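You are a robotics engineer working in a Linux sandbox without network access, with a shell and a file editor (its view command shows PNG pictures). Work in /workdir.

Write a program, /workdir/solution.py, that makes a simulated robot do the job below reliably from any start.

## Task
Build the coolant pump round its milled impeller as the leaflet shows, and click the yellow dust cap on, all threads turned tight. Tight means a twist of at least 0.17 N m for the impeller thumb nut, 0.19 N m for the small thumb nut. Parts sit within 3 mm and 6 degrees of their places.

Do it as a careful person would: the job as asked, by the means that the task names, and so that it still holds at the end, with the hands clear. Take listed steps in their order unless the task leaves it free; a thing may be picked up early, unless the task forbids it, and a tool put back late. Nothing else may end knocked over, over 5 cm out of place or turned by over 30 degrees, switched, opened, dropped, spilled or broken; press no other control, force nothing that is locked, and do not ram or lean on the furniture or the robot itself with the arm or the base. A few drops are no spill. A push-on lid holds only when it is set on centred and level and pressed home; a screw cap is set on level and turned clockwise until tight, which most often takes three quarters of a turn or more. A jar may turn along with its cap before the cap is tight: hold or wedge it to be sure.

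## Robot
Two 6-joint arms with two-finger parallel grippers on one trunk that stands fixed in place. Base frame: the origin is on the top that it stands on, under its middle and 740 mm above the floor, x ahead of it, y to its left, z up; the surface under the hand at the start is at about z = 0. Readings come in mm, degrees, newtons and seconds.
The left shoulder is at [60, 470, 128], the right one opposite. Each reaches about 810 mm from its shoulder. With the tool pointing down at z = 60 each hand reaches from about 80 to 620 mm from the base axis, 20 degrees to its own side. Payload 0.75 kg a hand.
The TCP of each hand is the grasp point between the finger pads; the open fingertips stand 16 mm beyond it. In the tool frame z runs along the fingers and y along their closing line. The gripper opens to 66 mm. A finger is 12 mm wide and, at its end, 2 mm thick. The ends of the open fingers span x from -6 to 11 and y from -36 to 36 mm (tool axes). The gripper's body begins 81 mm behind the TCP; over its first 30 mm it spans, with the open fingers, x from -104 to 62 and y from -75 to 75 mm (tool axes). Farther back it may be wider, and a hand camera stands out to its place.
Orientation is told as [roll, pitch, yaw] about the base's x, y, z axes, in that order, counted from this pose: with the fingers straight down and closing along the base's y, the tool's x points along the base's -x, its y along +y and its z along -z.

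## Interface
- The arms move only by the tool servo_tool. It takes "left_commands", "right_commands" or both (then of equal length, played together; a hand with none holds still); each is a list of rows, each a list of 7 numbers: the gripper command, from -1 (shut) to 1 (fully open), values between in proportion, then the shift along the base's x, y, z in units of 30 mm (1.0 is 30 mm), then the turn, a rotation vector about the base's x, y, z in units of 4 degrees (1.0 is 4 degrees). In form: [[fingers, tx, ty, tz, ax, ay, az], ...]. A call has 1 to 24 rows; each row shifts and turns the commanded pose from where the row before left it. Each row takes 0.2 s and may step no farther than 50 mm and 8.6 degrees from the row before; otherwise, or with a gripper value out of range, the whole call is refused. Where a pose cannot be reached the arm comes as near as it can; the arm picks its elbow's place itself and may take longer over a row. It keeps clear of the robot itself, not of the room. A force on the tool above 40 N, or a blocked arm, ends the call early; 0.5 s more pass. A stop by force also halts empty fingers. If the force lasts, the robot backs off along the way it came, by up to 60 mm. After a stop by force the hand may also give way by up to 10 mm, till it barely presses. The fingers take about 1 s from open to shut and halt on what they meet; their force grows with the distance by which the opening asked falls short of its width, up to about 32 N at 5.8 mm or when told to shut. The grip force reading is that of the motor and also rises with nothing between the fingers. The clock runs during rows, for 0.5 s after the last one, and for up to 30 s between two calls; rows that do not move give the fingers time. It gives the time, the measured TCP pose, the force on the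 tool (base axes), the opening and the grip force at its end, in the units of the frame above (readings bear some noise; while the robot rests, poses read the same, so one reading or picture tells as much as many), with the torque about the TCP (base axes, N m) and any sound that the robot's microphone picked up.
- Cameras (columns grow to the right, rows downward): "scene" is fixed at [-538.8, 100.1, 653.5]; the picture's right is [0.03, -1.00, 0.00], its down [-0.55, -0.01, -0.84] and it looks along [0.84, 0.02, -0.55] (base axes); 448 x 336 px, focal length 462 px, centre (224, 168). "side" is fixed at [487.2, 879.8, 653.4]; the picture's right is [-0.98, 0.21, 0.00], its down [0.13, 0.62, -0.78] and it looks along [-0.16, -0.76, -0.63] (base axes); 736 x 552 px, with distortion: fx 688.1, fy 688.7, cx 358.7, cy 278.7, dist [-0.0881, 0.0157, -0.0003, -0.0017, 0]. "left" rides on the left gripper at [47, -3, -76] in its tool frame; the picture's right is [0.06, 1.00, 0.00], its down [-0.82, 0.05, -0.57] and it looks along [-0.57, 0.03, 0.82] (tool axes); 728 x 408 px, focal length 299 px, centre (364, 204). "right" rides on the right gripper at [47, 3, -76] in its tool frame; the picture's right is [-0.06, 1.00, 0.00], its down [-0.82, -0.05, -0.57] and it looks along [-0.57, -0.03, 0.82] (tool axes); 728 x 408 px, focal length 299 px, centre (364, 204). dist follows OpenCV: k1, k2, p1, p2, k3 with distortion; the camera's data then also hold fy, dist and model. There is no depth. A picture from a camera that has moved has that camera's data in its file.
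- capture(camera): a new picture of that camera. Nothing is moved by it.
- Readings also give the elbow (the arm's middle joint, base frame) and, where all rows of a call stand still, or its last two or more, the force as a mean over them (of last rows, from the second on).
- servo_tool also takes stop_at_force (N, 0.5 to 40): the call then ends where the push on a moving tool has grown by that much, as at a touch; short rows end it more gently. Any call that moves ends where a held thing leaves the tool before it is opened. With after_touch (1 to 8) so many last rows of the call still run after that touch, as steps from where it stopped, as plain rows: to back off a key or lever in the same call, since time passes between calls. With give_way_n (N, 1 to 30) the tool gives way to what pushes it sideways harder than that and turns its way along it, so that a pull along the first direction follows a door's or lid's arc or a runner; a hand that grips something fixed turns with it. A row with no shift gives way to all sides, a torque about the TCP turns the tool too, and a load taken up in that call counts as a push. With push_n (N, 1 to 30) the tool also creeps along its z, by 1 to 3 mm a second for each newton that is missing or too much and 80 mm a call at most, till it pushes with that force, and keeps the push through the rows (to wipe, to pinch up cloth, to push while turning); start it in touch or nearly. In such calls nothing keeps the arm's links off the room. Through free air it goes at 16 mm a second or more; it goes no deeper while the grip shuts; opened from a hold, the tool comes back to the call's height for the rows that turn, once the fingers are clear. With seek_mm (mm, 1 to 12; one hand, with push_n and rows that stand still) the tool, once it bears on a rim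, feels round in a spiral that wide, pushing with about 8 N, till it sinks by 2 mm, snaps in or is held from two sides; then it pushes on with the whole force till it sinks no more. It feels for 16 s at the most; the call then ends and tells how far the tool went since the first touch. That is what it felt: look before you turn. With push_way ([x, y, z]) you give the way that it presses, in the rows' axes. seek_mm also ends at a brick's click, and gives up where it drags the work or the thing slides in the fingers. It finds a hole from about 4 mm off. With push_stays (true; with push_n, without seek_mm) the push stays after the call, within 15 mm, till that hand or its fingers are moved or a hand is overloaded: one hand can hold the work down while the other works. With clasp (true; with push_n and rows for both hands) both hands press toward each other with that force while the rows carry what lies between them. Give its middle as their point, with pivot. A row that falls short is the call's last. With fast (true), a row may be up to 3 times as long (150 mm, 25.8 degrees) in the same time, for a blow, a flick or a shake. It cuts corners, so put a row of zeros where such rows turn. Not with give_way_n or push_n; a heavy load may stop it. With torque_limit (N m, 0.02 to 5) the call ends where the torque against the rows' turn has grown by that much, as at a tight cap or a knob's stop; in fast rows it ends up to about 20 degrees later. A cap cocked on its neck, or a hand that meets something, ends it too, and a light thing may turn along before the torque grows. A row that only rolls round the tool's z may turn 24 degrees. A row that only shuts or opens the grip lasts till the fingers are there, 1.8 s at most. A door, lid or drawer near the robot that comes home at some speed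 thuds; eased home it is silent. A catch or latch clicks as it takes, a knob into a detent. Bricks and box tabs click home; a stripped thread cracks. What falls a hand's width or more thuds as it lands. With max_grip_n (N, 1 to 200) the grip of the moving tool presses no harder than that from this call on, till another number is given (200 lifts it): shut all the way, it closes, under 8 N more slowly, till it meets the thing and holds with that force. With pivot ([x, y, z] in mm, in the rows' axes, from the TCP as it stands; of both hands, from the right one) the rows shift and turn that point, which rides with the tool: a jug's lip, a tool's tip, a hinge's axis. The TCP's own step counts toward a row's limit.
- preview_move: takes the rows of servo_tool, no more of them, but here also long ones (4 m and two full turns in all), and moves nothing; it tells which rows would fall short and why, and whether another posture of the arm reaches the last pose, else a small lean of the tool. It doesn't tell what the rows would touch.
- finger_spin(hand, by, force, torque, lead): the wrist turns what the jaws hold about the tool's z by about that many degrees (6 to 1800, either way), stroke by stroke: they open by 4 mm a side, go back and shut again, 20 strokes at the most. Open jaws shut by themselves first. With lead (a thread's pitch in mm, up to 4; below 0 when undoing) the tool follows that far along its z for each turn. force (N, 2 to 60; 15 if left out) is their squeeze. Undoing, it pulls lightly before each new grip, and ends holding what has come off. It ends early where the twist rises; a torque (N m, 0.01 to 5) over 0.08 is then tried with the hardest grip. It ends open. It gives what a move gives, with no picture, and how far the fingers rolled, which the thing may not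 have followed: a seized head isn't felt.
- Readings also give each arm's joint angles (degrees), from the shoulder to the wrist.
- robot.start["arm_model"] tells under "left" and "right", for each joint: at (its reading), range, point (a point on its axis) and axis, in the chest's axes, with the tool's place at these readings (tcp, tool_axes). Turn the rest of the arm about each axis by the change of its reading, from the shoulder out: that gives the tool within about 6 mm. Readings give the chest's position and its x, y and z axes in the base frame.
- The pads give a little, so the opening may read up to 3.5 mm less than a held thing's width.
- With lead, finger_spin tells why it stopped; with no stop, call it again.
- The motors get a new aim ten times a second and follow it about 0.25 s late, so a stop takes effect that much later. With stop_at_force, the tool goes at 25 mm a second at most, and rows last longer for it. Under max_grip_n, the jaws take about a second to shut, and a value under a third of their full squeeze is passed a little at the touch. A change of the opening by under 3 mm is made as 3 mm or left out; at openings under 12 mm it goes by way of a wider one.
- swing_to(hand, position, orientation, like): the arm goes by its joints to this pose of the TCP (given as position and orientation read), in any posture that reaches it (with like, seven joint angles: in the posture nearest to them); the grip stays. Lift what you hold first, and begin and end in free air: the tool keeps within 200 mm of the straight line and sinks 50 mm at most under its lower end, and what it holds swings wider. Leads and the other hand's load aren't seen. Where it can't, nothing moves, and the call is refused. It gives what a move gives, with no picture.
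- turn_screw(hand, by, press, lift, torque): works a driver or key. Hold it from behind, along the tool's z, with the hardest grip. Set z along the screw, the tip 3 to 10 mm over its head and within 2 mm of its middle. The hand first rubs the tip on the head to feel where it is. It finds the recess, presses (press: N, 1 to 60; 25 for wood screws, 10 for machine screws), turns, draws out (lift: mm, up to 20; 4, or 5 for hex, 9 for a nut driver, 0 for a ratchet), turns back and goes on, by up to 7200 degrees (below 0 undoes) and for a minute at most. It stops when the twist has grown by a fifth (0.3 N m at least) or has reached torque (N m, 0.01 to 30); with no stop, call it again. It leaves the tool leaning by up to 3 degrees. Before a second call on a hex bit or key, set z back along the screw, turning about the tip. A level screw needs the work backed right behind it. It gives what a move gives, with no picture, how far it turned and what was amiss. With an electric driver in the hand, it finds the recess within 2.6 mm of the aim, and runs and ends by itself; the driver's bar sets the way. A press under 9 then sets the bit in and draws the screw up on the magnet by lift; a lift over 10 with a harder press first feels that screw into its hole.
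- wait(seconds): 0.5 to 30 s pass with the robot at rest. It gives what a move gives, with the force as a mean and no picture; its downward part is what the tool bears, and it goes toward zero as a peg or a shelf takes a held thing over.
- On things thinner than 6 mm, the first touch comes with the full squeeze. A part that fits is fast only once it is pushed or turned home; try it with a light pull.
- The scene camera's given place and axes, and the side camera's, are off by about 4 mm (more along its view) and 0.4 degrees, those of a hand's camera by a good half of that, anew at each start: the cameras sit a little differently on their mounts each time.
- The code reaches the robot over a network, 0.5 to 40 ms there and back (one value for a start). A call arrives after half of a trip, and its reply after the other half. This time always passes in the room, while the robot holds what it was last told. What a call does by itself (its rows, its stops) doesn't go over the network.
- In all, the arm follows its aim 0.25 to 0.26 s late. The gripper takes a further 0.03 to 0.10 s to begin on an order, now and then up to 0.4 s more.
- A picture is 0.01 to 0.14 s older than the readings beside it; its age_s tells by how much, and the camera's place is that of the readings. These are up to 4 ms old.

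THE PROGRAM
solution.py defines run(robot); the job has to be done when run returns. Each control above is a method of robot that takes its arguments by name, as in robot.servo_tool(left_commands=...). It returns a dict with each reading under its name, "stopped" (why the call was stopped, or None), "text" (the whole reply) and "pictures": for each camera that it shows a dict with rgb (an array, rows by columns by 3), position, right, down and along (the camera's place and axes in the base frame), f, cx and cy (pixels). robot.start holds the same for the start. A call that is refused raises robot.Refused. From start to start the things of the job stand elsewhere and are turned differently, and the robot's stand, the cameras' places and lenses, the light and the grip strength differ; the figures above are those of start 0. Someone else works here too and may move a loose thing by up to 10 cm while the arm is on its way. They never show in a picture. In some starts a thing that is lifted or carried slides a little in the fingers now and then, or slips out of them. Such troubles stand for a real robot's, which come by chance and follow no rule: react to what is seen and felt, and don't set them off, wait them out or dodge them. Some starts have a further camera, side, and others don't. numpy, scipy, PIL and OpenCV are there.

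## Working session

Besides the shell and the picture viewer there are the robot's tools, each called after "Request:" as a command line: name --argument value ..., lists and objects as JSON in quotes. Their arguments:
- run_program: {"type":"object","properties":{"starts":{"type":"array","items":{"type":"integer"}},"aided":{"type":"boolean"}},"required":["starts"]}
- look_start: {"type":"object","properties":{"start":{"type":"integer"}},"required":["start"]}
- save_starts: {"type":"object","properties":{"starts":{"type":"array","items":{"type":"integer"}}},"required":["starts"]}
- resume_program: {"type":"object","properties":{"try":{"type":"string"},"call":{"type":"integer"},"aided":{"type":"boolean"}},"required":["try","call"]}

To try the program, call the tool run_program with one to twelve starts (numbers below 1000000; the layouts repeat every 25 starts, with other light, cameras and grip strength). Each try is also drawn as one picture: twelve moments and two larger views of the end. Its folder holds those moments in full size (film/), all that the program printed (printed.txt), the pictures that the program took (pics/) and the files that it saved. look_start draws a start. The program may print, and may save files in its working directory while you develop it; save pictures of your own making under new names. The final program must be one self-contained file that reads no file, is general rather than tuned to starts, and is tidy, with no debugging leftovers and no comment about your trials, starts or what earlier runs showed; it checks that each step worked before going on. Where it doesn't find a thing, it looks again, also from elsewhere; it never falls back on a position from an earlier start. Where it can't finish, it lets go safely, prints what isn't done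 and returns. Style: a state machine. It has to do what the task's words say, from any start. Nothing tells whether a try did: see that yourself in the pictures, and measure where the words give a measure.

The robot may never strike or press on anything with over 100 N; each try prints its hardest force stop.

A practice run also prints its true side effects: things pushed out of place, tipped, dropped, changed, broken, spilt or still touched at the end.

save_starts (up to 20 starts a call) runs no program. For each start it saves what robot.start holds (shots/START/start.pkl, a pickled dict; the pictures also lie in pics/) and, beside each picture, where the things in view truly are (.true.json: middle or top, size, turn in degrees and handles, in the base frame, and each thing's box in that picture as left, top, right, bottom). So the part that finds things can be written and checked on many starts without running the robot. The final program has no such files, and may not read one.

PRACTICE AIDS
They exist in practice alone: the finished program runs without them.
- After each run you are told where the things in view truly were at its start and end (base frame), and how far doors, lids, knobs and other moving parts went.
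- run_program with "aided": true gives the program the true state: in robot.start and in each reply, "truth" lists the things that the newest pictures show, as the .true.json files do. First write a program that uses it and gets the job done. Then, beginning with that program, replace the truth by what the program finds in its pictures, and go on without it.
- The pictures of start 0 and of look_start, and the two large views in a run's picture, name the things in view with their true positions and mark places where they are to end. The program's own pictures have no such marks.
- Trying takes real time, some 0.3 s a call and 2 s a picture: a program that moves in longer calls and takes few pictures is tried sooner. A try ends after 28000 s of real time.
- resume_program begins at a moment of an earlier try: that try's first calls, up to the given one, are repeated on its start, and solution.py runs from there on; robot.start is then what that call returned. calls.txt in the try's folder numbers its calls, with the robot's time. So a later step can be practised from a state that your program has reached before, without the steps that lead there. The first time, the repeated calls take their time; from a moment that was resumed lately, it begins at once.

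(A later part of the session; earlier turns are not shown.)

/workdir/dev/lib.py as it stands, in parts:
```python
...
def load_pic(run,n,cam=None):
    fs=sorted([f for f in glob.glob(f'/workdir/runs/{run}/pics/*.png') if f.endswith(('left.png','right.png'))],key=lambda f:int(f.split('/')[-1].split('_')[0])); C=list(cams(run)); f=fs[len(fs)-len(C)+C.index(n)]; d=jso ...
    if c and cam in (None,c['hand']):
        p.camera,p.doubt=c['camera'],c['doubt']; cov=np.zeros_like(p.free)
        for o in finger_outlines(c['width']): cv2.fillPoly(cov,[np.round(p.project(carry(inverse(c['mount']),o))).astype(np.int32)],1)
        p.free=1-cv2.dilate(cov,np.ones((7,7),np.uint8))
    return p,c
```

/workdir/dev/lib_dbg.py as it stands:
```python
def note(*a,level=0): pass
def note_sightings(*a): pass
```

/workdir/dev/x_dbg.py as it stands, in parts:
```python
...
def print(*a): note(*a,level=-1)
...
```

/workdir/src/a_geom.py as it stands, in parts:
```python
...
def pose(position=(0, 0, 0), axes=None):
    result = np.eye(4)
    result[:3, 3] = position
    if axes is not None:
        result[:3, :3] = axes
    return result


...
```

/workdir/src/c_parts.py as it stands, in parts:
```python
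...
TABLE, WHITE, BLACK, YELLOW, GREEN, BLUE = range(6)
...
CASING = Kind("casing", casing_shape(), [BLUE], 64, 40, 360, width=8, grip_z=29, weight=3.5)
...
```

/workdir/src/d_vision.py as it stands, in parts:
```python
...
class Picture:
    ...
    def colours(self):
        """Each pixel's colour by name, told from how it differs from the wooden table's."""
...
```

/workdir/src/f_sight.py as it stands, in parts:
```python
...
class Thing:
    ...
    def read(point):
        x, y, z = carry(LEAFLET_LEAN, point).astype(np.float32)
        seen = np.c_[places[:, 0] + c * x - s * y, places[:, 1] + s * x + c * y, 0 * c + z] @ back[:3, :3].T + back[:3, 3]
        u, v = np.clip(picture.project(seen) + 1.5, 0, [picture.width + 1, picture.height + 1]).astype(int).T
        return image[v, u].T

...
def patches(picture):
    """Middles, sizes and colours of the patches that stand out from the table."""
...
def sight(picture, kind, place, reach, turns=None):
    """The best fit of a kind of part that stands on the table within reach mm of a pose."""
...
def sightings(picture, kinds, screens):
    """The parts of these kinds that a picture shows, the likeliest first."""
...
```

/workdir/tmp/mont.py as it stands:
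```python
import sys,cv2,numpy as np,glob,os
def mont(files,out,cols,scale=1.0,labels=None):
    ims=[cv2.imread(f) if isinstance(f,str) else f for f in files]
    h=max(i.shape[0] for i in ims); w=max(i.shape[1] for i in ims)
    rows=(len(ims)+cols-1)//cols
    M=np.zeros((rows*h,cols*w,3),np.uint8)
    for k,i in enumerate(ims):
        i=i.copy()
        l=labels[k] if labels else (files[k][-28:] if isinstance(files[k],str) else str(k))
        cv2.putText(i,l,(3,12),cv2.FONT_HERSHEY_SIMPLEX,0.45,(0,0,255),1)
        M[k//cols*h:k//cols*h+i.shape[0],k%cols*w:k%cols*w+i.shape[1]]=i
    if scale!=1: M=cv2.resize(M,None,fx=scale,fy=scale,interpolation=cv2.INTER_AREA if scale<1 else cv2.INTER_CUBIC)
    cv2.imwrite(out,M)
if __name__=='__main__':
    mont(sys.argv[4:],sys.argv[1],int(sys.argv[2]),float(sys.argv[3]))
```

View /workdir/start0/pics/000_scene.png

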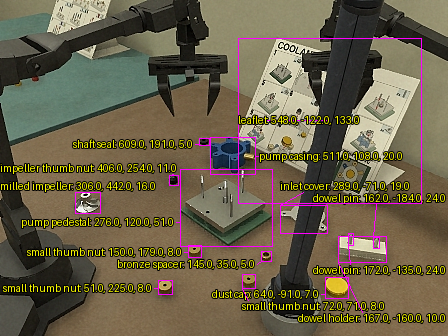

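```bash
cd /workdir; dev/lg 015_start6 2 | awk -F'[][]' '$2>=221 && $2<=326'
```

```text
[221]   pedestal True share 0.75 n 115 [-0.3 -0.1  0.1  0.  -0.   0. ]
[221]  CHECK dowel pin share 0.80 n 22 [-0.1  0.3 -1.2  0.3  0.5 -0. ]
[221]    truth dowel pin [ -0.7 -51.6  46. ] [26.0, 66.0] tilt 0 ped [240.0, 14.0] -135.00
[221] == next_step impeller t=132
[221] == find impeller t=132
[221] == approach impeller t=132
[221]  plan left lean 0 direct True cost 2 [-21.2  37.4  70.3  -2.4  71.    6.9] [536.  284.3  -1.6]
[224]   sees impeller-impeller 534,294 0.87/1.6
[224]  plan left lean 0 direct True cost 0 [-20.2  36.3  72.2  -2.4  70.2  -0.2] [534.2 294.1  -1.1]
[225] == pick impeller t=231
[229]   spot share 0.83 [-0.1  0.2 -0.1 -0.1  0.2  0.5]
[233]   at grasp [0.5 0.5 0.5 0.  0.3 0.3]
[235]   load share 0.87 [-0.1  0.  -0.2 -0.1  0.2  0. ] w 20.20
[237]   load share 0.68 [ 0.  -0.   0.  -0.1 -0.1 -0.2] w 20.20
[237] == align impeller t=242
[239]   load share 0.72 [-0.1 -0.1 -0.1 -0.1  0.2  0. ] w 20.20
[239]   pedestal True share 0.77 n 80 [ 0.2 -0.   0.1 -0.  -0.3 -0.2]
[242]   off 14 [-0.6 -0.8  0.2] [-0.5 -0.1 -0.2]
[244]   pedestal True share 0.77 n 88 [ 0.   0.   0.2  0.1 -0.1  0.1]
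[244]   off 9 [-0.6 -0.5  1.1] [-0.5 -0.2 -0.3]
[246]   load share 0.71 [-0.1 -0.  -0.1  0.   0.2  0.2] w 20.20
[246]   pedestal True share 0.77 n 88 [ 0.1  0.1 -0.1  0.1 -0.1  0. ]
[246]   off 5 [ 0.1 -0.1  2.3] [-0.6 -0.1 -0.1]
[248]   pedestal True share 0.77 n 88 [ 0.  -0.1  0.1 -0.  -0.2  0.1]
[248]   off 2 [-0.1  0.4  0.2] [-0.6 -0.1 -0.2]
[248] == insert impeller t=252
[249]   lower 3 [ 0.6 -1.2 41.9] [6.9, -14.9, 3.5]
[250]   lower 3 [-0.3 -1.  37.8] [5.9, -16.5, 3.8]
[251]   lower 3 [ 0.2 -1.  36.3] [5.3, -14.5, 3.3]
[252]   lower 6 [-0.4 -0.2 30.7] [5.0, -12.6, 3.9]
[253]   lower 6 [-1.  -0.4 25.5] [4.5, -12.1, 3.1]
[254]   lower 6 [ 0.1 -0.4 22.2] [3.3, -10.7, 3.6]
[255]   lower 6 [ 0.  -0.5 19.7] [4.8, -14.1, 9.1]
[256]   lower 6 [ 0.4 -0.5 19.4] [5.0, -10.3, 14.4]
[257]   lower 6 [ 1.2 -0.4 18.9] [2.7, -8.0, 18.7]
[257] == back_off impeller t=261
[258] == align impeller t=264
[260]   load share 0.35 [ 0.3 -0.9 -2.3 -2.8 -1.9  0.4] w 18.20
[260]   pedestal True share 0.73 n 82 [ 0.2  0.   0.2  0.  -0.2 -0. ]
[263]   off 14 [-0.7 -1.1 -3.9] [ 0.3  0.4 -0.2]
[265]   pedestal True share 0.75 n 92 [ 0.   0.1 -0.2  0.  -0.1 -0.1]
[265]   off 9 [-0.3 -0.1  0.8] [ 0.2  0.4 -0.1]
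[267]   load share 0.40 [ 0.1 -0.  -0.2 -0.3 -0.1  0.5] w 18.20
[267]   pedestal True share 0.77 n 90 [ 0.   0.1 -0.2 -0.  -0.1  0. ]
[267]   off 5 [ 0.5 -0.   1.2] [-0.2  0.5  0.4]
[269]   pedestal True share 0.76 n 91 [ 0.2  0.2 -0.2  0.1 -0.1  0. ]
[269]   off 2 [ 0.1  0.  -1. ] [-0.1  0.5  0.4]
[269] == insert impeller t=270
[270]   lower 3 [ 0.3  0.1 39.4] [0.7, -3.8, 4.6]
[271]   lower 3 [ 0.5  0.  38.1] [0.8, -3.3, 4.9]
[272]   lower 3 [-0.8  0.1 32.3] [2.5, -5.8, 4.4]
[273]   lower 6 [-1.   0.2 27.2] [1.6, -6.3, 5.1]
[274]   lower 6 [-1.  -0.9 23.8] [2.6, -6.9, 11.5]
[275]   lower 6 [ 1.5 -0.6 23. ] [4.0, -13.8, 17.6]
[276]   lower 6 [ 1.8 -0.8 22.7] [2.5, -9.9, 21.4]
[276] == back_off impeller t=278
[277] == align impeller t=280
[279]   load share 0.57 [-0.8  1.5 -2.3  4.3  2.9  2.5] w 18.10
[279]   pedestal True share 0.75 n 90 [ 0.3  0.2  0.3 -0.  -0.2 -0.1]
[282]   off 14 [-1.2 -0.7 -2.2] [-0.   0.   0.1]
[284]   pedestal True share 0.77 n 87 [-0.1 -0.2  0.2 -0.  -0.1  0. ]
[284]   off 9 [0.2 0.8 2.7] [-0.2 -0.1  0. ]
[286]   load share 0.71 [-0.4  0.  -0.3  0.4  0.9  6.3] w 18.20
[286]   pedestal True share 0.78 n 91 [ 0.7 -0.1 -0.  -0.  -0.1  0.1]
[286]   off 5 [-0.9 -0.2 -0.9] [0.7 0.3 6.3]
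[288]   pedestal True share 0.80 n 89 [-0.5  0.   0.1 -0.  -0.  -0. ]
[288]   off 2 [-0.3 -0.6  1.9] [0.6 0.2 6.2]
[288] == insert impeller t=287
[289]   lower 3 [ 1.1 -0.8 44. ] [5.2, -12.6, 3.9]
[290]   lower 3 [-0.5 -0.7 39.4] [5.2, -15.4, 3.3]
[291]   lower 3 [-0.7 -0.8 36.9] [6.0, -13.9, 3.8]
[292]   lower 3 [-0.6 -0.7 34.9] [5.2, -14.1, 3.5]
[293]   lower 6 [-1.3 -0.6 29. ] [5.3, -13.1, 2.8]
[294]   lower 6 [-0.3 -0.5 25.6] [3.6, -11.7, 3.7]
[295]   lower 6 [-0.5 -0.3 20.6] [4.7, -11.6, 3.8]
[296]   lower 6 [-0.2 -0.1 20.1] [4.3, -11.9, 11.6]
[297]   lower 6 [ 1.  -0.4 19.9] [3.6, -10.8, 15.0]
[297] == back_off impeller t=296
[298] == align impeller t=299
[300]   load share 0.77 [-0.5  0.9  0.   1.7  1.   3.6] w 18.20
[300]   pedestal True share 0.80 n 67 [ 0.1 -0.4 -0.3 -0.1  0.2 -0. ]
[303]   off 14 [ 0.9 -0.3 -0.1] [-0.  -0.2 -0.1]
[305]   pedestal True share 0.79 n 80 [-0.2 -0.1 -0.2 -0.1  0.2  0.1]
[305]   off 9 [-0.1 -0.4 -0.4] [ 0.2 -0.1 -0.2]
[307]   load share 0.83 [ 0.  -0.  -0.1  0.  -0.1  1.1] w 18.20
[307]   pedestal True share 0.78 n 83 [-0.2 -0.2 -0.2 -0.2  0.2  0.1]
[307]   off 5 [-0.7 -0.3 -0.4] [ 0.2 -0.2  0.9]
[309]   pedestal True share 0.75 n 84 [-0.2 -0.1  0.1 -0.1  0.2  0. ]
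[309]   off 2 [ 0.1 -0.4  1.4] [ 0.1 -0.2  0.9]
[309] == insert impeller t=306
[310]   lower 3 [-0.8 -0.3 40.1] [1.6, -4.6, 4.4]
[311]   lower 3 [-0.4 -0.2 38.7] [1.3, -4.9, 4.8]
[312]   lower 3 [ 0.  -0.1 36. ] [1.3, -4.0, 4.8]
[313]   lower 6 [-0.2 -0.1 29.2] [1.6, -4.7, 5.1]
[314]   lower 6 [ 0.5 -0.2 23.2] [0.8, -4.1, 5.3]
[315]   lower 6 [-0.3 -0.2 17.3] [0.4, -5.3, 4.3]
[316]   lower 6 [-0.1 -0.2 12.3] [1.2, -3.1, 5.0]
[317]   lower 6 [-0.   0.   6.7] [1.2, -3.4, 5.8]
[318]   lower 3.71 [-0.1 -0.3  2.3] [0.7, -3.1, 5.9]
[319]   lower 3 [ 0.  -0.2 -0.2] [0.4, -3.7, 9.6]
[320]   lower 3 [ 0.2 -0.  -0.3] [3.1, -7.4, 16.7]
[321]   lower 3 [ 0.5 -0.  -0.3] [1.3, -5.5, 17.9]
[321] == release impeller t=319
[324] == check impeller t=322
[325]   pedestal True share 0.59 n 165 [-0.3  0.1  0.   0.   0.2  0.1]
[325]  CHECK impeller share 0.65 n 65 [ 0.   0.  -0.   0.  -0.1 -0.3]
[325]    truth milled impeller [ 0.  0. 73.] [58.0, 89.0] tilt 0 ped [240.0, 14.0] -135.00
[325] == next_step impeller thumb nut t=322
[325] == find impeller thumb nut t=322
[325] == approach impeller thumb nut t=322
[325]  plan left lean 0 direct True cost 3 [-78.1  -8.  143.5  -2.4  43.3   0.3] [105.8 248.8  -0.8]
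```

```bash
cd /workdir; dev/lg 015_start6 2 | grep -E "lower|== insert|stopped|SOUND|press|cap rests" | cut -c1-110 | awk -F'[][]' '$2<221 || $2>326'
```

```text
[49] == insert shaft seal t=64
[50]   lower 3 [-0.2 -0.2 57.8] [2.5, -4.8, 6.1]
[51]   lower 3 [ 0.6 -0.3 55.8] [0.6, -4.3, 5.8]
[52]   lower 3 [-0.1 -0.4 51.6] [1.7, -4.8, 5.2]
[53]   lower 6 [ 0.3 -0.2 47.2] [0.7, -3.9, 5.9]
[54]   lower 6 [ 0.   0.  41.1] [1.5, -3.9, 6.0]
[55]   lower 6 [ 0.3 -0.  34.6] [1.2, -4.6, 5.1]
[56]   lower 6 [ 0.4  0.4 30.4] [1.5, -10.0, 11.6]
[57]   lower 6 [ 0.   0.8 29.4] [-0.4, 3.5, 11.4]
[58]   lower 6 [ 0.3  1.  27. ] [-1.1, -1.1, 15.5]
[59]   lower 6 [ 0.3  1.1 16.5] [0.2, -2.8, 12.5]
[60]   lower 6 [-0.2  0.7  7.7] [0.7, -3.1, 8.4]
[61]   lower 4.72 [-0.2  0.8  5.1] [0.0, -4.9, 13.0]
[62]   lower 3 [-0.2  0.9  2.3] [-0.1, -3.1, 11.6]
[63]   lower 3 [-0.   0.7  0.9] [-0.8, -2.0, 12.6]
[64]   lower 3 [-0.1  0.7 -0.9] [-2.3, -1.5, 16.4]
[65]   lower 3 [-0.1  0.6 -1. ] [-1.3, -0.5, 20.8]
[66]   lower 3 [-0.   0.6 -1. ] [-2.0, -1.5, 24.6]
[96] == insert bronze spacer t=109
[97]   lower 3 [ 0.3  0.1 51.7] [4.4, -10.7, 3.8]
[98]   lower 3 [ 0.   0.1 49.8] [4.3, -9.0, 4.1]
[99]   lower 3 [-0.   0.2 48. ] [2.2, -9.3, 4.5]
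[100]   lower 3 [ 0.3  0.2 45.8] [2.8, -8.8, 5.1]
[101]   lower 3 [-0.3  0.3 42.6] [3.2, -6.7, 5.3]
[102]   lower 6 [-0.1  0.3 38.5] [2.8, -6.3, 5.5]
[103]   lower 6 [-0.6  0.3 34.3] [2.4, -4.1, 5.4]
[104]   lower 6 [-0.7  0.2 30.8] [1.0, -3.5, 6.3]
[105]   lower 6 [-0.9 -0.  24.7] [0.8, -3.7, 5.2]
[106]   lower 6 [-0.7 -0.  17.8] [1.0, -4.3, 5.8]
[107]   lower 6 [-0.7 -0.1 11.9] [1.0, -3.6, 4.6]
[108]   lower 6 [-0.9 -0.   6.8] [1.1, -3.2, 6.5]
[109]   lower 3.75 [-0.7 -0.   2.7] [2.0, -4.0, 5.5]
[110]   lower 3 [-0.1  0.3  1.1] [3.1, -7.3, 10.4]
[111]   lower 3 [-0.1  0.1  0.8] [3.0, -5.2, 13.7]
[112]   lower 3 [0.1 0.1 0.6] [2.0, -4.2, 17.6]
[157] == insert dowel pin t=132
[158]   lower 3 [-0.7  0.  13.6] [6.1, 12.6, 2.1]
[159]   lower 3 [-0.4  0.2 10.6] [7.0, 14.3, 2.8]
[160]   lower 3 [-0.4 -0.   9. ] [6.0, 11.2, 2.4]
[161]   lower 6 [-0.2  0.1  5.7] [4.7, 9.0, 2.8]
[162]   lower 3 [-0.3  0.1  3.4] [4.0, 7.9, 3.7]
[163]   lower 3 [-0.1  0.   1.7] [3.5, 7.2, 3.7]
[164]   lower 3 [-0.2  0.2  0.2] [4.0, 6.9, 6.2]
[165]   lower 3 [0.4 0.3 0.1] [5.7, 9.1, 11.1]
[166]   lower 3 [ 0.8  0.1 -0.2] [6.7, 11.5, 13.3]
[210] == insert dowel pin t=132
[211]   lower 3 [-0.2 -0.2 13.7] [0.8, 2.1, 4.8]
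[212]   lower 3 [-0.  -0.2 11.3] [0.7, 2.2, 5.4]
[213]   lower 3 [ 0.1 -0.5  7.7] [1.3, 1.8, 4.6]
[214]   lower 4.73 [-0.   0.   3.2] [0.5, 3.4, 5.8]
[215]   lower 3 [ 0.  -0.1 -0.3] [1.7, 2.4, 4.6]
[216]   lower 3 [ 0.4 -0.1 -0.8] [-0.4, 3.1, 10.7]
[217]   lower 3 [ 0.9 -0.1 -0.9] [2.7, 9.0, 15.9]
[351] == insert impeller thumb nut t=345
[352]   lower 3 [-0.1 -1.9 10.8] [5.5, -11.0, 1.6]
[353]   lower 3 [-0.2 -2.3 10.3] [5.7, -14.5, 7.4]
[365] == insert impeller thumb nut t=356
[366]   lower 3 [-0.1  0.1  9.1] [0.0, 1.5, 2.9]
[367]   lower 3 [-0.2  0.5  7.2] [2.5, -3.1, 10.8]
[368]   lower 3 [-0.2  0.5  7.1] [4.5, -5.5, 16.3]
[411]   stopped: stopped in row 9 (left hand): the torque grew by the amount asked; the commanded pose is now 
[460] == insert casing t=494
[461]   lower 3 [-0.3  0.4 60.3] [3.1, -4.2, 2.0]
[462]   lower 3 [-0.2 -0.8 57.4] [2.6, -3.0, 2.8]
[463]   lower 3 [ 0.3 -0.5 55.1] [2.5, -2.3, 3.1]
[464]   lower 6 [-0.6 -0.2 48.2] [3.4, -4.3, 1.8]
[465]   lower 6 [ 0.1 -0.3 43.6] [2.1, -3.3, 3.5]
[466]   lower 6 [-0.5 -0.5 37.9] [1.8, -0.8, 0.9]
[467]   lower 6 [-0.4 -0.6 31. ] [2.0, -4.2, 1.9]
[468]   lower 6 [-0.2 -0.3 25.4] [2.9, -2.8, 1.8]
[469]   lower 6 [-0.5 -0.4 20.1] [2.7, -3.4, 1.5]
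[470]   lower 6 [-0.6 -0.5 13.2] [1.6, -2.3, 1.6]
[471]   lower 6 [-0.4 -0.5  7.4] [2.8, -2.7, 2.7]
[472]   lower 4.42 [-0.5 -0.6  3.6] [2.2, -5.1, 3.2]
[473]   lower 3 [-0.7 -0.4  0.9] [1.9, -3.2, 2.8]
[474]   lower 3 [-0.2 -0.4 -0.6] [4.1, -4.9, 8.1]
[475]   lower 3 [-0.2 -0.4 -0.6] [1.6, -0.2, 10.9]
[476]   lower 3 [ 0.3 -0.5 -0.7] [4.5, -7.3, 16.2]
[520] == insert inlet cover t=518
[521]   lower 3 [-0.3 -0.5 19.3] [0.8, 3.6, 3.9]
[522]   lower 3 [-0.1 -0.6 17.3] [1.9, 1.8, 3.9]
[523]   lower 3 [-0.3 -0.8 13.7] [2.0, 4.6, 3.9]
[524]   lower 6 [-0.5 -1.   8.5] [1.4, 3.9, 4.3]
[525]   lower 5.53 [-0.5 -0.9  3.5] [1.4, 0.7, 3.4]
[526]   lower 3 [-0.1 -0.9  0.2] [0.0, 1.2, 4.7]
[527]   lower 3 [-0.1 -0.8 -0.3] [2.2, 4.5, 10.8]
[528]   lower 3 [ 0.7 -0.8 -0.5] [4.2, 7.2, 15.3]
[587] == insert small thumb nut t=592
[588]   lower 3 [ 0.9  0.3 16.1] [7.2, 12.7, 3.4]
[589]   lower 3 [-0.6 -0.2 11.8] [8.0, 14.1, 2.0]
[590]   lower 3 [ 0.4 -0.1 10.9] [6.8, 12.4, 2.6]
[636]   stopped: stopped in row 7 (right hand): the torque grew by the amount asked; the commanded pose is now
[672] == insert small thumb nut t=744
[673]   lower 3 [-0.1 -0.3 12.2] [0.4, -3.8, 4.8]
[674]   lower 3 [-0.5  0.1  9.1] [0.6, -0.8, 4.3]
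[675]   lower 3 [-0.  -0.4  7. ] [0.1, -2.2, 7.4]
[676]   lower 4.04 [ 0.1 -0.4  6.9] [3.8, -8.3, 16.6]
[714]   stopped: stopped in row 9 (left hand): the torque grew by the amount asked; the commanded pose is now 
[750] == insert small thumb nut t=829
[751]   lower 3 [ 0.2  0.1 15.5] [3.9, 8.9, 2.2]
[763] == insert small thumb nut t=829
[764]   lower 3 [ 0.2  0.4 14.7] [3.3, 12.3, 3.5]
[765]   lower 3 [ 0.  -0.4 12.3] [3.3, 10.3, 3.8]
[766]   lower 3 [-0.6 -0.3  9.5] [3.4, 10.9, 2.9]
[767]   lower 3 [-0.2 -0.2  7.6] [3.0, 11.0, 4.8]
[768]   lower 4.64 [-0.1 -0.3  7.6] [3.4, 13.3, 10.0]
[808]   stopped: stopped in row 8 (right hand): the torque grew by the amount asked; the commanded pose is now
[844] == insert dust cap t=829
[845]   lower 3 [ 0.3 -0.3 16.2] [6.6, 11.5, 4.0]
[846]   lower 3 [ 0.6  0.5 14.3] [5.3, 10.2, 3.2]
[847]   lower 3 [-0.5  0.5 10.3] [6.1, 11.7, 3.1]
[848]   lower 3 [-0.3 -0.1  8. ] [5.3, 11.4, 3.1]
[849]   lower 3 [-0.3 -0.   5.4] [5.8, 13.6, 3.7]
[850]   lower 3 [-0.1  0.3  3.5] [6.3, 13.7, 4.9]
[851]   lower 3 [0.  0.2 2.5] [8.0, 14.7, 8.1]
[852]   lower 3 [0.5 0.6 1.4] [7.4, 14.9, 10.0]
[853]   lower 3 [0.6 0.6 1.1] [6.7, 14.2, 11.6]
[854] SOUND ['heard: snap']
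[854]   lower 3 [ 1.   0.4 -0.5] [5.6, 10.7, 9.7]
[855]   lower 3 [ 1.   0.4 -0.8] [7.0, 12.1, 13.4]
[856]   lower 3 [ 1.1  0.6 -2.8] [4.0, 10.1, 11.0]
[857]   lower 3 [ 1.4  0.5 -4.3] [4.3, 8.2, 11.2]
[858]   lower 3 [ 1.6  0.8 -6.9] [3.8, 6.4, 9.9]
[858] == press dust cap t=829
[858]   cap rests [-0.   1.8 -6.9]
[865]   press [0.1 0.1 9.2] [3.1, 3.0, 20.7] [ 0.8  2.   1.9 -4.  -3.3 -0.9] []
[866]   press [0.2 0.1 9.1] [3.3, 1.2, 23.4] [ 0.6  2.2  2.2 -3.2 -4.  -1.6] []
[867]   press [0.1 0.1 9.2] [1.5, -0.3, 25.6] [ 0.5  2.6  2.1 -2.9 -3.9 -2.8] []
[868]   press [0.2 0.1 9.1] [2.4, -0.7, 28.3] [ 0.6  2.8  2.3 -3.2 -4.6 -1. ] []
[869]   press [0.2 0.1 9.1] [2.6, -2.1, 31.6] [ 0.8  3.1  2.5 -3.3 -5.2 -1.4] []
[870]   press [0.1 0.  9.1] [1.7, -3.3, 34.9] [ 0.6  3.3  2.7 -2.6 -6.  -1. ] []
```

```bash
cd /workdir; dev/lg 015_start6 2 | awk -F'[][]' '($2>=368 && $2<=420) || ($2>=590 && $2<=641)' | cut -c1-170; cat runs/015_start6/printed.txt | tail -30; sed -n '368,376p' runs/015_start6/calls.txt | cut -c1-250
```

```text
[368]   lower 3 [-0.2  0.5  7.1] [4.5, -5.5, 16.3]
[368] == screw impeller thumb nut t=359
[369]   stroke h 6.4 tip [ 0.2 -0.4  9.2] j6 149 w 20.7 Tq 0.01 [2.1, -2.2, 10.7] [ 0.1  1.   1.2 -3.9 -2.5  6.5]
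[372]   recentre [ 0.1 -0.2  3.3]
[375]   stroke h 5.3 tip [-0.3 -2.1 13.4] j6 149 w 20.4 Tq 0.03 [3.9, -5.8, 0.6] [ 0.2 -1.   0.3 -3.4 -0.6  7.1]
[378]   recentre [-1.3  1.9 -6.3]
[381]   stroke h 4.3 tip [ 0.2 -1.4  8.1] j6 149 w 20.4 Tq 0.07 [1.6, 0.0, -9.0] [-1.1 -0.7 -0.1 -3.6  2.1  6.6]
[384]   recentre [ 0.5  1.2 -2.6]
[387]   stroke h 3.2 tip [-0.  -1.3  8.1] j6 149 w 20.4 Tq 0.03 [4.1, -8.1, -2.7] [ 0.5 -0.8  0.2 -2.5  1.5  4.9]
[390]   recentre [-0.5 -0.2 -2.7]
[393]   stroke h 2.2 tip [ 0.  -1.5  4.8] j6 150 w 20.3 Tq 0.04 [-3.5, 12.8, -0.3] [-1.5  0.9  0.9 -2.8  0.2  3.4]
[396]   recentre [0.9 0.4 2.7]
[399]   stroke h 1.2 tip [-0.1 -1.4  9.1] j6 149 w 20.3 Tq 0.07 [-0.4, 4.5, -9.7] [ 0.3 -0.7 -0.6 -1.7  0.9  8.3]
[402]   recentre [-1.1  1.9 -6.9]
[405]   stroke h 0.1 tip [-0.1 -1.1  5.7] j6 149 w 20.3 Tq 0.02 [5.7, -15.0, 0.3] [ 0.6 -0.8  0.6 -1.4  0.5  5.9]
[408]   recentre [-0.3 -0.2 -2.9]
[411]   stopped: stopped in row 9 (left hand): the torque grew by the amount asked; the commanded pose is now the measured one
[411]   stroke h 0.0 tip [4.7 2.1 2.7] j6 8 w 20.2 Tq -0.42 [-0.9, 5.2, 9.8] [-1.2  1.4  0.5 -0.5  0.3 -0.5]
[412]   tighten j6 6.8 Tq 0.030
[413]   tighten j6 9.3 Tq 0.071
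[414]   tighten j6 11.4 Tq 0.242
[415]   tighten j6 14.0 Tq 0.209
[416]   tighten j6 16.8 Tq 0.184
[417]   tighten j6 19.2 Tq 0.250
[418]   tighten j6 21.7 Tq 0.314
[418] == release impeller thumb nut t=444
[590]   lower 3 [ 0.4 -0.1 10.9] [6.8, 12.4, 2.6]
[590] == screw small thumb nut t=592
[591]   stroke h 10.4 tip [-0.4  0.7 16.4] j6 150 w 23.8 Tq 0.05 [7.9, 14.3, 1.6] [ 2.8 -0.8  0.7 -3.7  1.2  1.7]
[594]   recentre [ 0.7 -0.   2.9]
[597]   stroke h 9.5 tip [ 2.1  3.2 19.6] j6 149 w 23.0 Tq 0.07 [-0.6, 2.8, -2.7] [-0.7 -0.8 -0.2 -5.5  2.6  6.6]
[600]   recentre [-2.7 -3.6 -2. ]
[603]   stroke h 8.7 tip [ 0.   0.  13.4] j6 149 w 23.2 Tq 0.04 [5.9, 13.2, 0.4] [ 1.7 -1.1  0.8 -2.9  1.4  6.5]
[608]   stroke h 7.9 tip [ 0.5  0.7 14.9] j6 149 w 23.2 Tq 0.06 [4.7, 10.0, 0.4] [ 1.5 -0.8  1.1 -3.1  0.8  5.2]
[611]   recentre [-0.5 -1.7 -0.6]
[614]   stroke h 7.0 tip [ 1.1  2.4 14.7] j6 149 w 23.2 Tq 0.01 [0.8, 4.9, -0.5] [-0.9 -1.   0.7 -4.8  1.5  4.7]
[617]   recentre [-2.3 -2.  -0.9]
[620]   stroke h 6.2 tip [ 0.7  1.6 13. ] j6 149 w 23.2 Tq 0.08 [1.4, 5.4, -1.9] [ 1.1 -1.1  0.4 -3.8  0.   6.5]
[623]   recentre [-1.1 -1.1  0.6]
[626]   stroke h 5.4 tip [ 0.4  0.5 11.8] j6 150 w 23.2 Tq 0.10 [5.8, 12.5, -1.1] [ 1.6 -1.   0.4 -2.9  1.1  3.2]
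[631]   stroke h 4.5 tip [ 0.1  0.3 14.1] j6 149 w 23.2 Tq 0.04 [5.4, 10.1, 0.6] [ 2.  -0.7  0.6 -3.7 -0.1  6. ]
[636]   stopped: stopped in row 7 (right hand): the torque grew by the amount asked; the commanded pose is now the measured one
[636]   stroke h 4.2 tip [-0.4 -1.1 13.8] j6 -34 w 23.4 Tq -0.37 [-0.1, 1.0, 1.5] [ 0.8  1.1  0.6 -1.3 -0.7  1. ]
[637]   tighten j6 -34.2 Tq 0.133
[638]   tighten j6 -31.9 Tq 0.204
[639]   tighten j6 -29.7 Tq 0.320
[640]   tighten j6 -27.2 Tq 0.324
[640] == release small thumb nut t=592
[875] The pump is built.
calls 875 cpu 30
368 358.8 s servo_tool
369 361.7 s servo_tool
370 362.4 s servo_tool
371 363.4 s servo_tool
372 366.5 s servo_tool
373 367.2 s servo_tool
374 368.1 s servo_tool
375 373.5 s servo_tool
376 374.2 s servo_tool
```

```bash
cd /workdir; dev/lg 015_start6 2 | awk -F'[][]' '($2>=422 && $2<=449)' | cut -c1-220; cat > tmp/v1.py <<'E'
exec(open('/workdir/dev/lib.py').read())
ims=[]
for n in (431,437):
    p,c=load_pic('015_start6',n); ims.append(p.rgb[:,:,::-1])
    for m,a,s in patches(p): 
        if s[BLUE]>.4: print(n,m,a,s)
cv2.imwrite('/workdir/tmp/o.png',np.vstack(ims))
E
python3 tmp/v1.py
```

```text
[422]   pedestal True share 0.60 n 137 [-0.1  0.2  0.4  0.2 -0.3 -0.2]
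[422]  CHECK impeller thumb nut share 0.73 n 39 [-0.4 -0.2 -0.5  0.4 -0.1 -0. ]
[422]    truth impeller thumb nut [ 0.  0. 99.] [89.0, 110.0] tilt 0 ped [240.0, 14.0] -135.00
[422] == next_step casing t=447
[422] == find casing t=447
[422] == approach casing t=447
[422]  plan left lean 0 direct True cost 10 [-15.4  12.7 110.5  -2.2  55.5  93.3] [389.  382.9  -3.6]
[425]   sees casing-casing 387,391 0.67/1.3, small-nut 321,170 0.77/0.8, small-nut 206,146 0.74/0.8
[425]  plan left lean 0 direct True cost 8 [-13.   12.  111.3  -2.2  55.5 -85. ] [387.  391.   -2.1]
[428]   sees casing-casing 386,391 0.80/1.3
[428]  plan left lean 0 direct True cost 8 [-14.2  11.8 111.5  -2.2  55.5  93.8] [386.2 390.8  -1.8]
[431]   sees small-nut 321,170 0.77/0.8, small-nut 206,145 0.74/0.8
[431] == find casing t=466
[431] == search casing t=466
[434]   sees dowel-holder -7,-134 0.84/0.4, inlet-cover 193,-192 0.78/0.3, casing-casing 388,384 0.73/0.3, small-nut 38,-280 0.90/0.4, dust-cap -41,-355 0.78/0.4, small-nut 316,164 0.75/0.3, small-nut
[434]   sees dowel-holder -3,-137 0.86/0.4, casing-casing 389,383 0.80/0.5, inlet-cover 193,-197 0.79/0.4, small-nut 41,-285 0.85/0.4, small-nut 205,140 0.74/0.5, small-nut 320,164 0.73/0.5, dust-cap 
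[434] == find casing t=468
[434] == approach casing t=468
[434]  plan left lean 0 direct True cost 10 [-15.4  12.8 110.5  -2.2  55.5  93.3] [389.1 382.9  -3.7]
[436]   sees casing-casing 387,391 0.66/1.4, small-nut 321,171 0.77/0.8, small-nut 206,146 0.75/0.8
[436]  plan left lean 0 direct True cost 7 [-14.2  12.  111.3  -2.2  55.5  93.9] [387.1 391.   -2.3]
[437] == pick casing t=474
[441]   spot share 0.92 [ 0.3 -0.1  0.1  0.4  0.1  0.1]
[445]   at grasp [ 0.1 -1.4  0.5  0.2 -0.1  0.4]
[447]   load share 0.90 [-0.4  0.1  0.   0.6  0.2 -0. ] w 8.30
[449]   load share 0.88 [ 0.  -0.  -0.2  0.   0.  -0.1] w 8.30
[449] == align casing t=486
431 [346.25  70.43] 2116 [0. 0. 0. 0. 0. 1.]
431 [244.29  78.46] 1142 [0.   0.   0.   0.   0.01 0.99]
431 [301.51 149.47] 2156 [0. 0. 0. 0. 0. 1.]
431 [371.19 159.74] 913 [0. 0. 0. 0. 0. 1.]
431 [312.08 198.66] 61 [0. 0. 0. 0. 0. 1.]Traceback (most recent call last):
  File "/workdir/tmp/v1.py", line 4, in <module>
    p,c=load_pic('015_start6',n); ims.append(p.rgb[:,:,::-1])
        ~~~~~~~~^^^^^^^^^^^^^^^^
  File "<string>", line 51, in load_pic
ValueError: 437 is not in list
```

View /workdir/tmp/o.png

```text
The path /workdir/tmp/o.png does not exist. Please provide a valid path.
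```

```bash
cd /workdir; sed -i 's/(431,437)/(431,436)/' tmp/v1.py; cat >> tmp/v1.py <<'E'
for n in (431,436):
    p,c=load_pic('015_start6',n)
    print(n,[(t.kind.name,round(t.likeness,2)) for t in sightings(p,[CASING],[])], [(m.round(),a) for m,a,s in patches(p) if a>2000])
    for turn in (0,):
        t=sight(p,CASING,pose([387,391,0]),20); print(t.likeness,t.T[:3,3])
E
python3 tmp/v1.py
```

```text
431 [346.25  70.43] 2116 [0. 0. 0. 0. 0. 1.]
431 [244.29  78.46] 1142 [0.   0.   0.   0.   0.01 0.99]
431 [301.51 149.47] 2156 [0. 0. 0. 0. 0. 1.]
431 [371.19 159.74] 913 [0. 0. 0. 0. 0. 1.]
431 [312.08 198.66] 61 [0. 0. 0. 0. 0. 1.]
436 [302.8  100.05] 19269 [0.   0.18 0.11 0.   0.28 0.43]
436 [321.47  49.23] 2938 [0.   0.   0.01 0.   0.   0.99]
436 [230.61  71.72] 2076 [0. 0. 0. 0. 0. 1.]
436 [287.94 136.9 ] 2236 [0. 0. 0. 0. 0. 1.]
436 [365.91 147.79] 793 [0. 0. 0. 0. 0. 1.]
436 [303.05 190.21] 58 [0. 0. 0. 0. 0. 1.]
431 [] [(array([313., 113.]), np.int32(17590)), (array([292., 377.]), np.int32(5620)), (array([478., 388.]), np.int32(2867)), (array([311., 118.]), np.int32(8756)), (array([291., 378.]), np.int32(5109)), (array([478., 388.]), np.int32(2807)), (array([478., 388.]), np.int32(2807)), (array([285., 392.]), np.int32(2799)), (array([346.,  70.]), np.int32(2116)), (array([302., 149.]), np.int32(2156))]
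0.6042502620642967 [387.14 390.85  -1.81]
436 [('casing', np.float64(0.66))] [(array([303., 100.]), np.int32(19269)), (array([289., 376.]), np.int32(5866)), (array([478., 388.]), np.int32(2904)), (array([312., 115.]), np.int32(8274)), (array([288., 376.]), np.int32(5257)), (array([478., 387.]), np.int32(2830)), (array([311.,  99.]), np.int32(2248)), (array([478., 387.]), np.int32(2830)), (array([282., 391.]), np.int32(2904)), (array([321.,  49.]), np.int32(2938)), (array([231.,  72.]), np.int32(2076)), (array([288., 137.]), np.int32(2236))]
0.6592273653832024 [387.16 390.98  -2.22]
```

View /workdir/tmp/o.png

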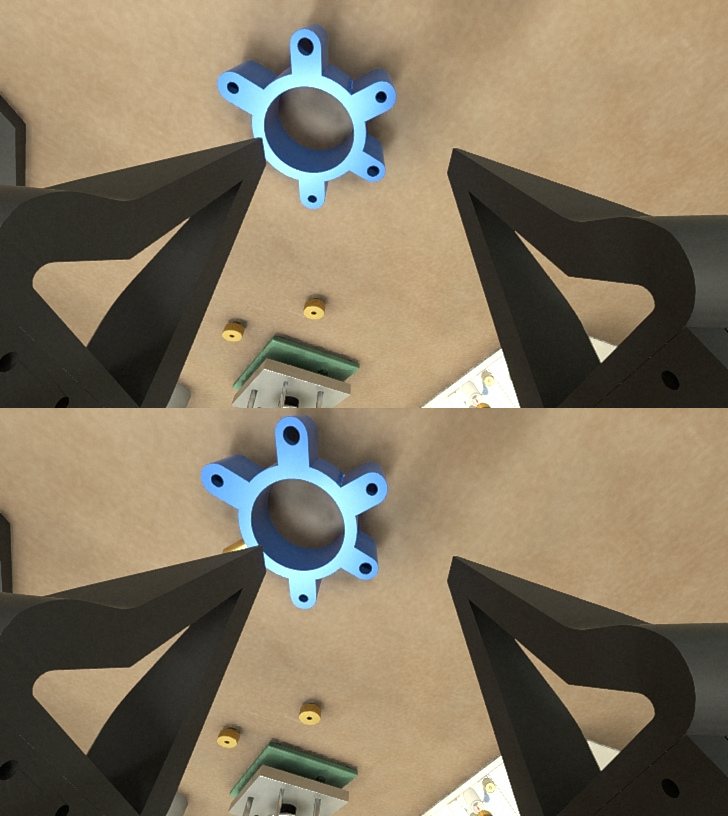

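```bash
cd /workdir; cat > tmp/v1.py <<'E'
exec(open('/workdir/dev/lib.py').read())
p,c=load_pic('015_start6',431)
logs = np.log(cv2.GaussianBlur(p.rgb.astype(np.float32), (0, 0), 0.7) + 12)
tones = logs.mean(2), logs[..., 0] - logs[..., 1], logs[..., 2] - logs[..., 1]
wood = (tones[0] > 4.1) & (abs(tones[1] - 0.26) < 0.19) & (abs(tones[2] + 0.32) < 0.24) & (p.free > 0)
l,r,b=(t-np.median(t[wood]) for t in tones)
for name,box in (('casing',np.s_[20:210,210:400]),('ped',np.s_[330:400,220:370])):
    for col in (GREEN,WHITE,BLUE):
        m=p.colours[box]==col
        if m.sum(): print(name,col,m.sum(),*[np.percentile(x[box][m],[5,50,95]) for x in (l,r,b)])
E
python3 tmp/v1.py; cat tmp/d2.py | head -40
```

```text
casing 4 6411 [0.06 0.28 0.37] [-0.53 -0.47 -0.35] [0.23 0.31 0.4 ]
casing 1 3040 [-0.36 -0.23  0.06] [-0.22 -0.08 -0.05] [0.12 0.16 0.34]
casing 5 6512 [-1.02 -0.58  0.17] [-0.63 -0.47 -0.23] [0.44 0.54 0.68]
ped 4 2096 [-1.28 -0.58 -0.15] [-0.43 -0.38 -0.3 ] [-0.05 -0.    0.02]
ped 1 2160 [-0.33  0.05  0.15] [-0.14 -0.13 -0.09] [0.02 0.13 0.15]
import sys; sys.path.insert(0,'/workdir/dev')
from lib import *
from collections import defaultdict
TR=pickle.load(open('/workdir/tmp/truth.pkl','rb')); R=defaultdict(list); tt=[]; M=defaultdict(list); E=[]
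for k,(run,pics,reply,camera,mount,truth) in enumerate(pickle.load(open('/workdir/tmp/allviews.pkl','rb'))):
    n=int(run.split('start')[1]); t=[t for t in TR[n] if t['name']=='leaflet'][0]
    L=pose([*t['centre'][:2],0],rot_z(t['yaw']))@pose([0,-96,0]); tp=[t for t in TR[n] if t['name']=='pump pedestal'][0]
    scr=[(solid(boxes=[(0,0,0,215,6,0,310)]),L@LEAFLET_LEAN),(solid(boxes=[(0,100,0,215,100,0,3)]),L),(PEDESTAL.shape,pose([*tp['centre'][:2],0],rot_z(tp['yaw'])))]
    h=list(pics)[0]; p=Picture(pics[h]); p.camera=camera; p.doubt=(1.5,.4,.4)
    cov=np.zeros_like(p.free)
    for o in finger_outlines(reply[h+'_width']): cv2.fillPoly(cov,[np.round(p.project(carry(inverse(mount),o))).astype(np.int32)],1)
    p.free=1-cv2.dilate(cov,np.ones((7,7),np.uint8))
    t0=time.time(); got=sightings(p,LOOSE,scr); tt.append(time.time()-t0)
    for x in got:
        j,d=judge(x,TR[n]); R[x.kind.name,j].append(round(x.likeness,2))
        if j=='ok' and x.kind is not COVER: E.append(d)
        elif j!='ok': print(k,run,x.kind.name,j,round(x.likeness,2),round(x.scale,2),x.T[:2,3])
    for t in TR[n]:
        if t['name'] in KINDS and KINDS[t['name']] in LOOSE:
            K=KINDS[t['name']]; T=pose([*t['centre'][:2],0]); c=carry(inverse(camera),t['centre'])
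            if c[2]>50 and c[2]<600 and silhouette(p,K,T)[2]>.95 and not any(s.hides(carry(inverse(U),[t['centre']]),carry(inverse(U),camera[:3,3]),10)[0] for s,U in scr):
                ok=any(norm(x.T[:2,3]-T[:2,3])<30 for x in got); M[K.name].append(ok)
                if not ok: print('  missed',k,K.name,c.round(),p.project(c).round())
for k in sorted(R): print(k,len(R[k]),sorted(R[k])[:3],np.median(R[k]),sorted(R[k])[-3:])
print({k:(sum(v),len(v)) for k,v in M.items()}); print(np.mean(tt),max(tt),np.percentile(E,[50,90,100]))
```

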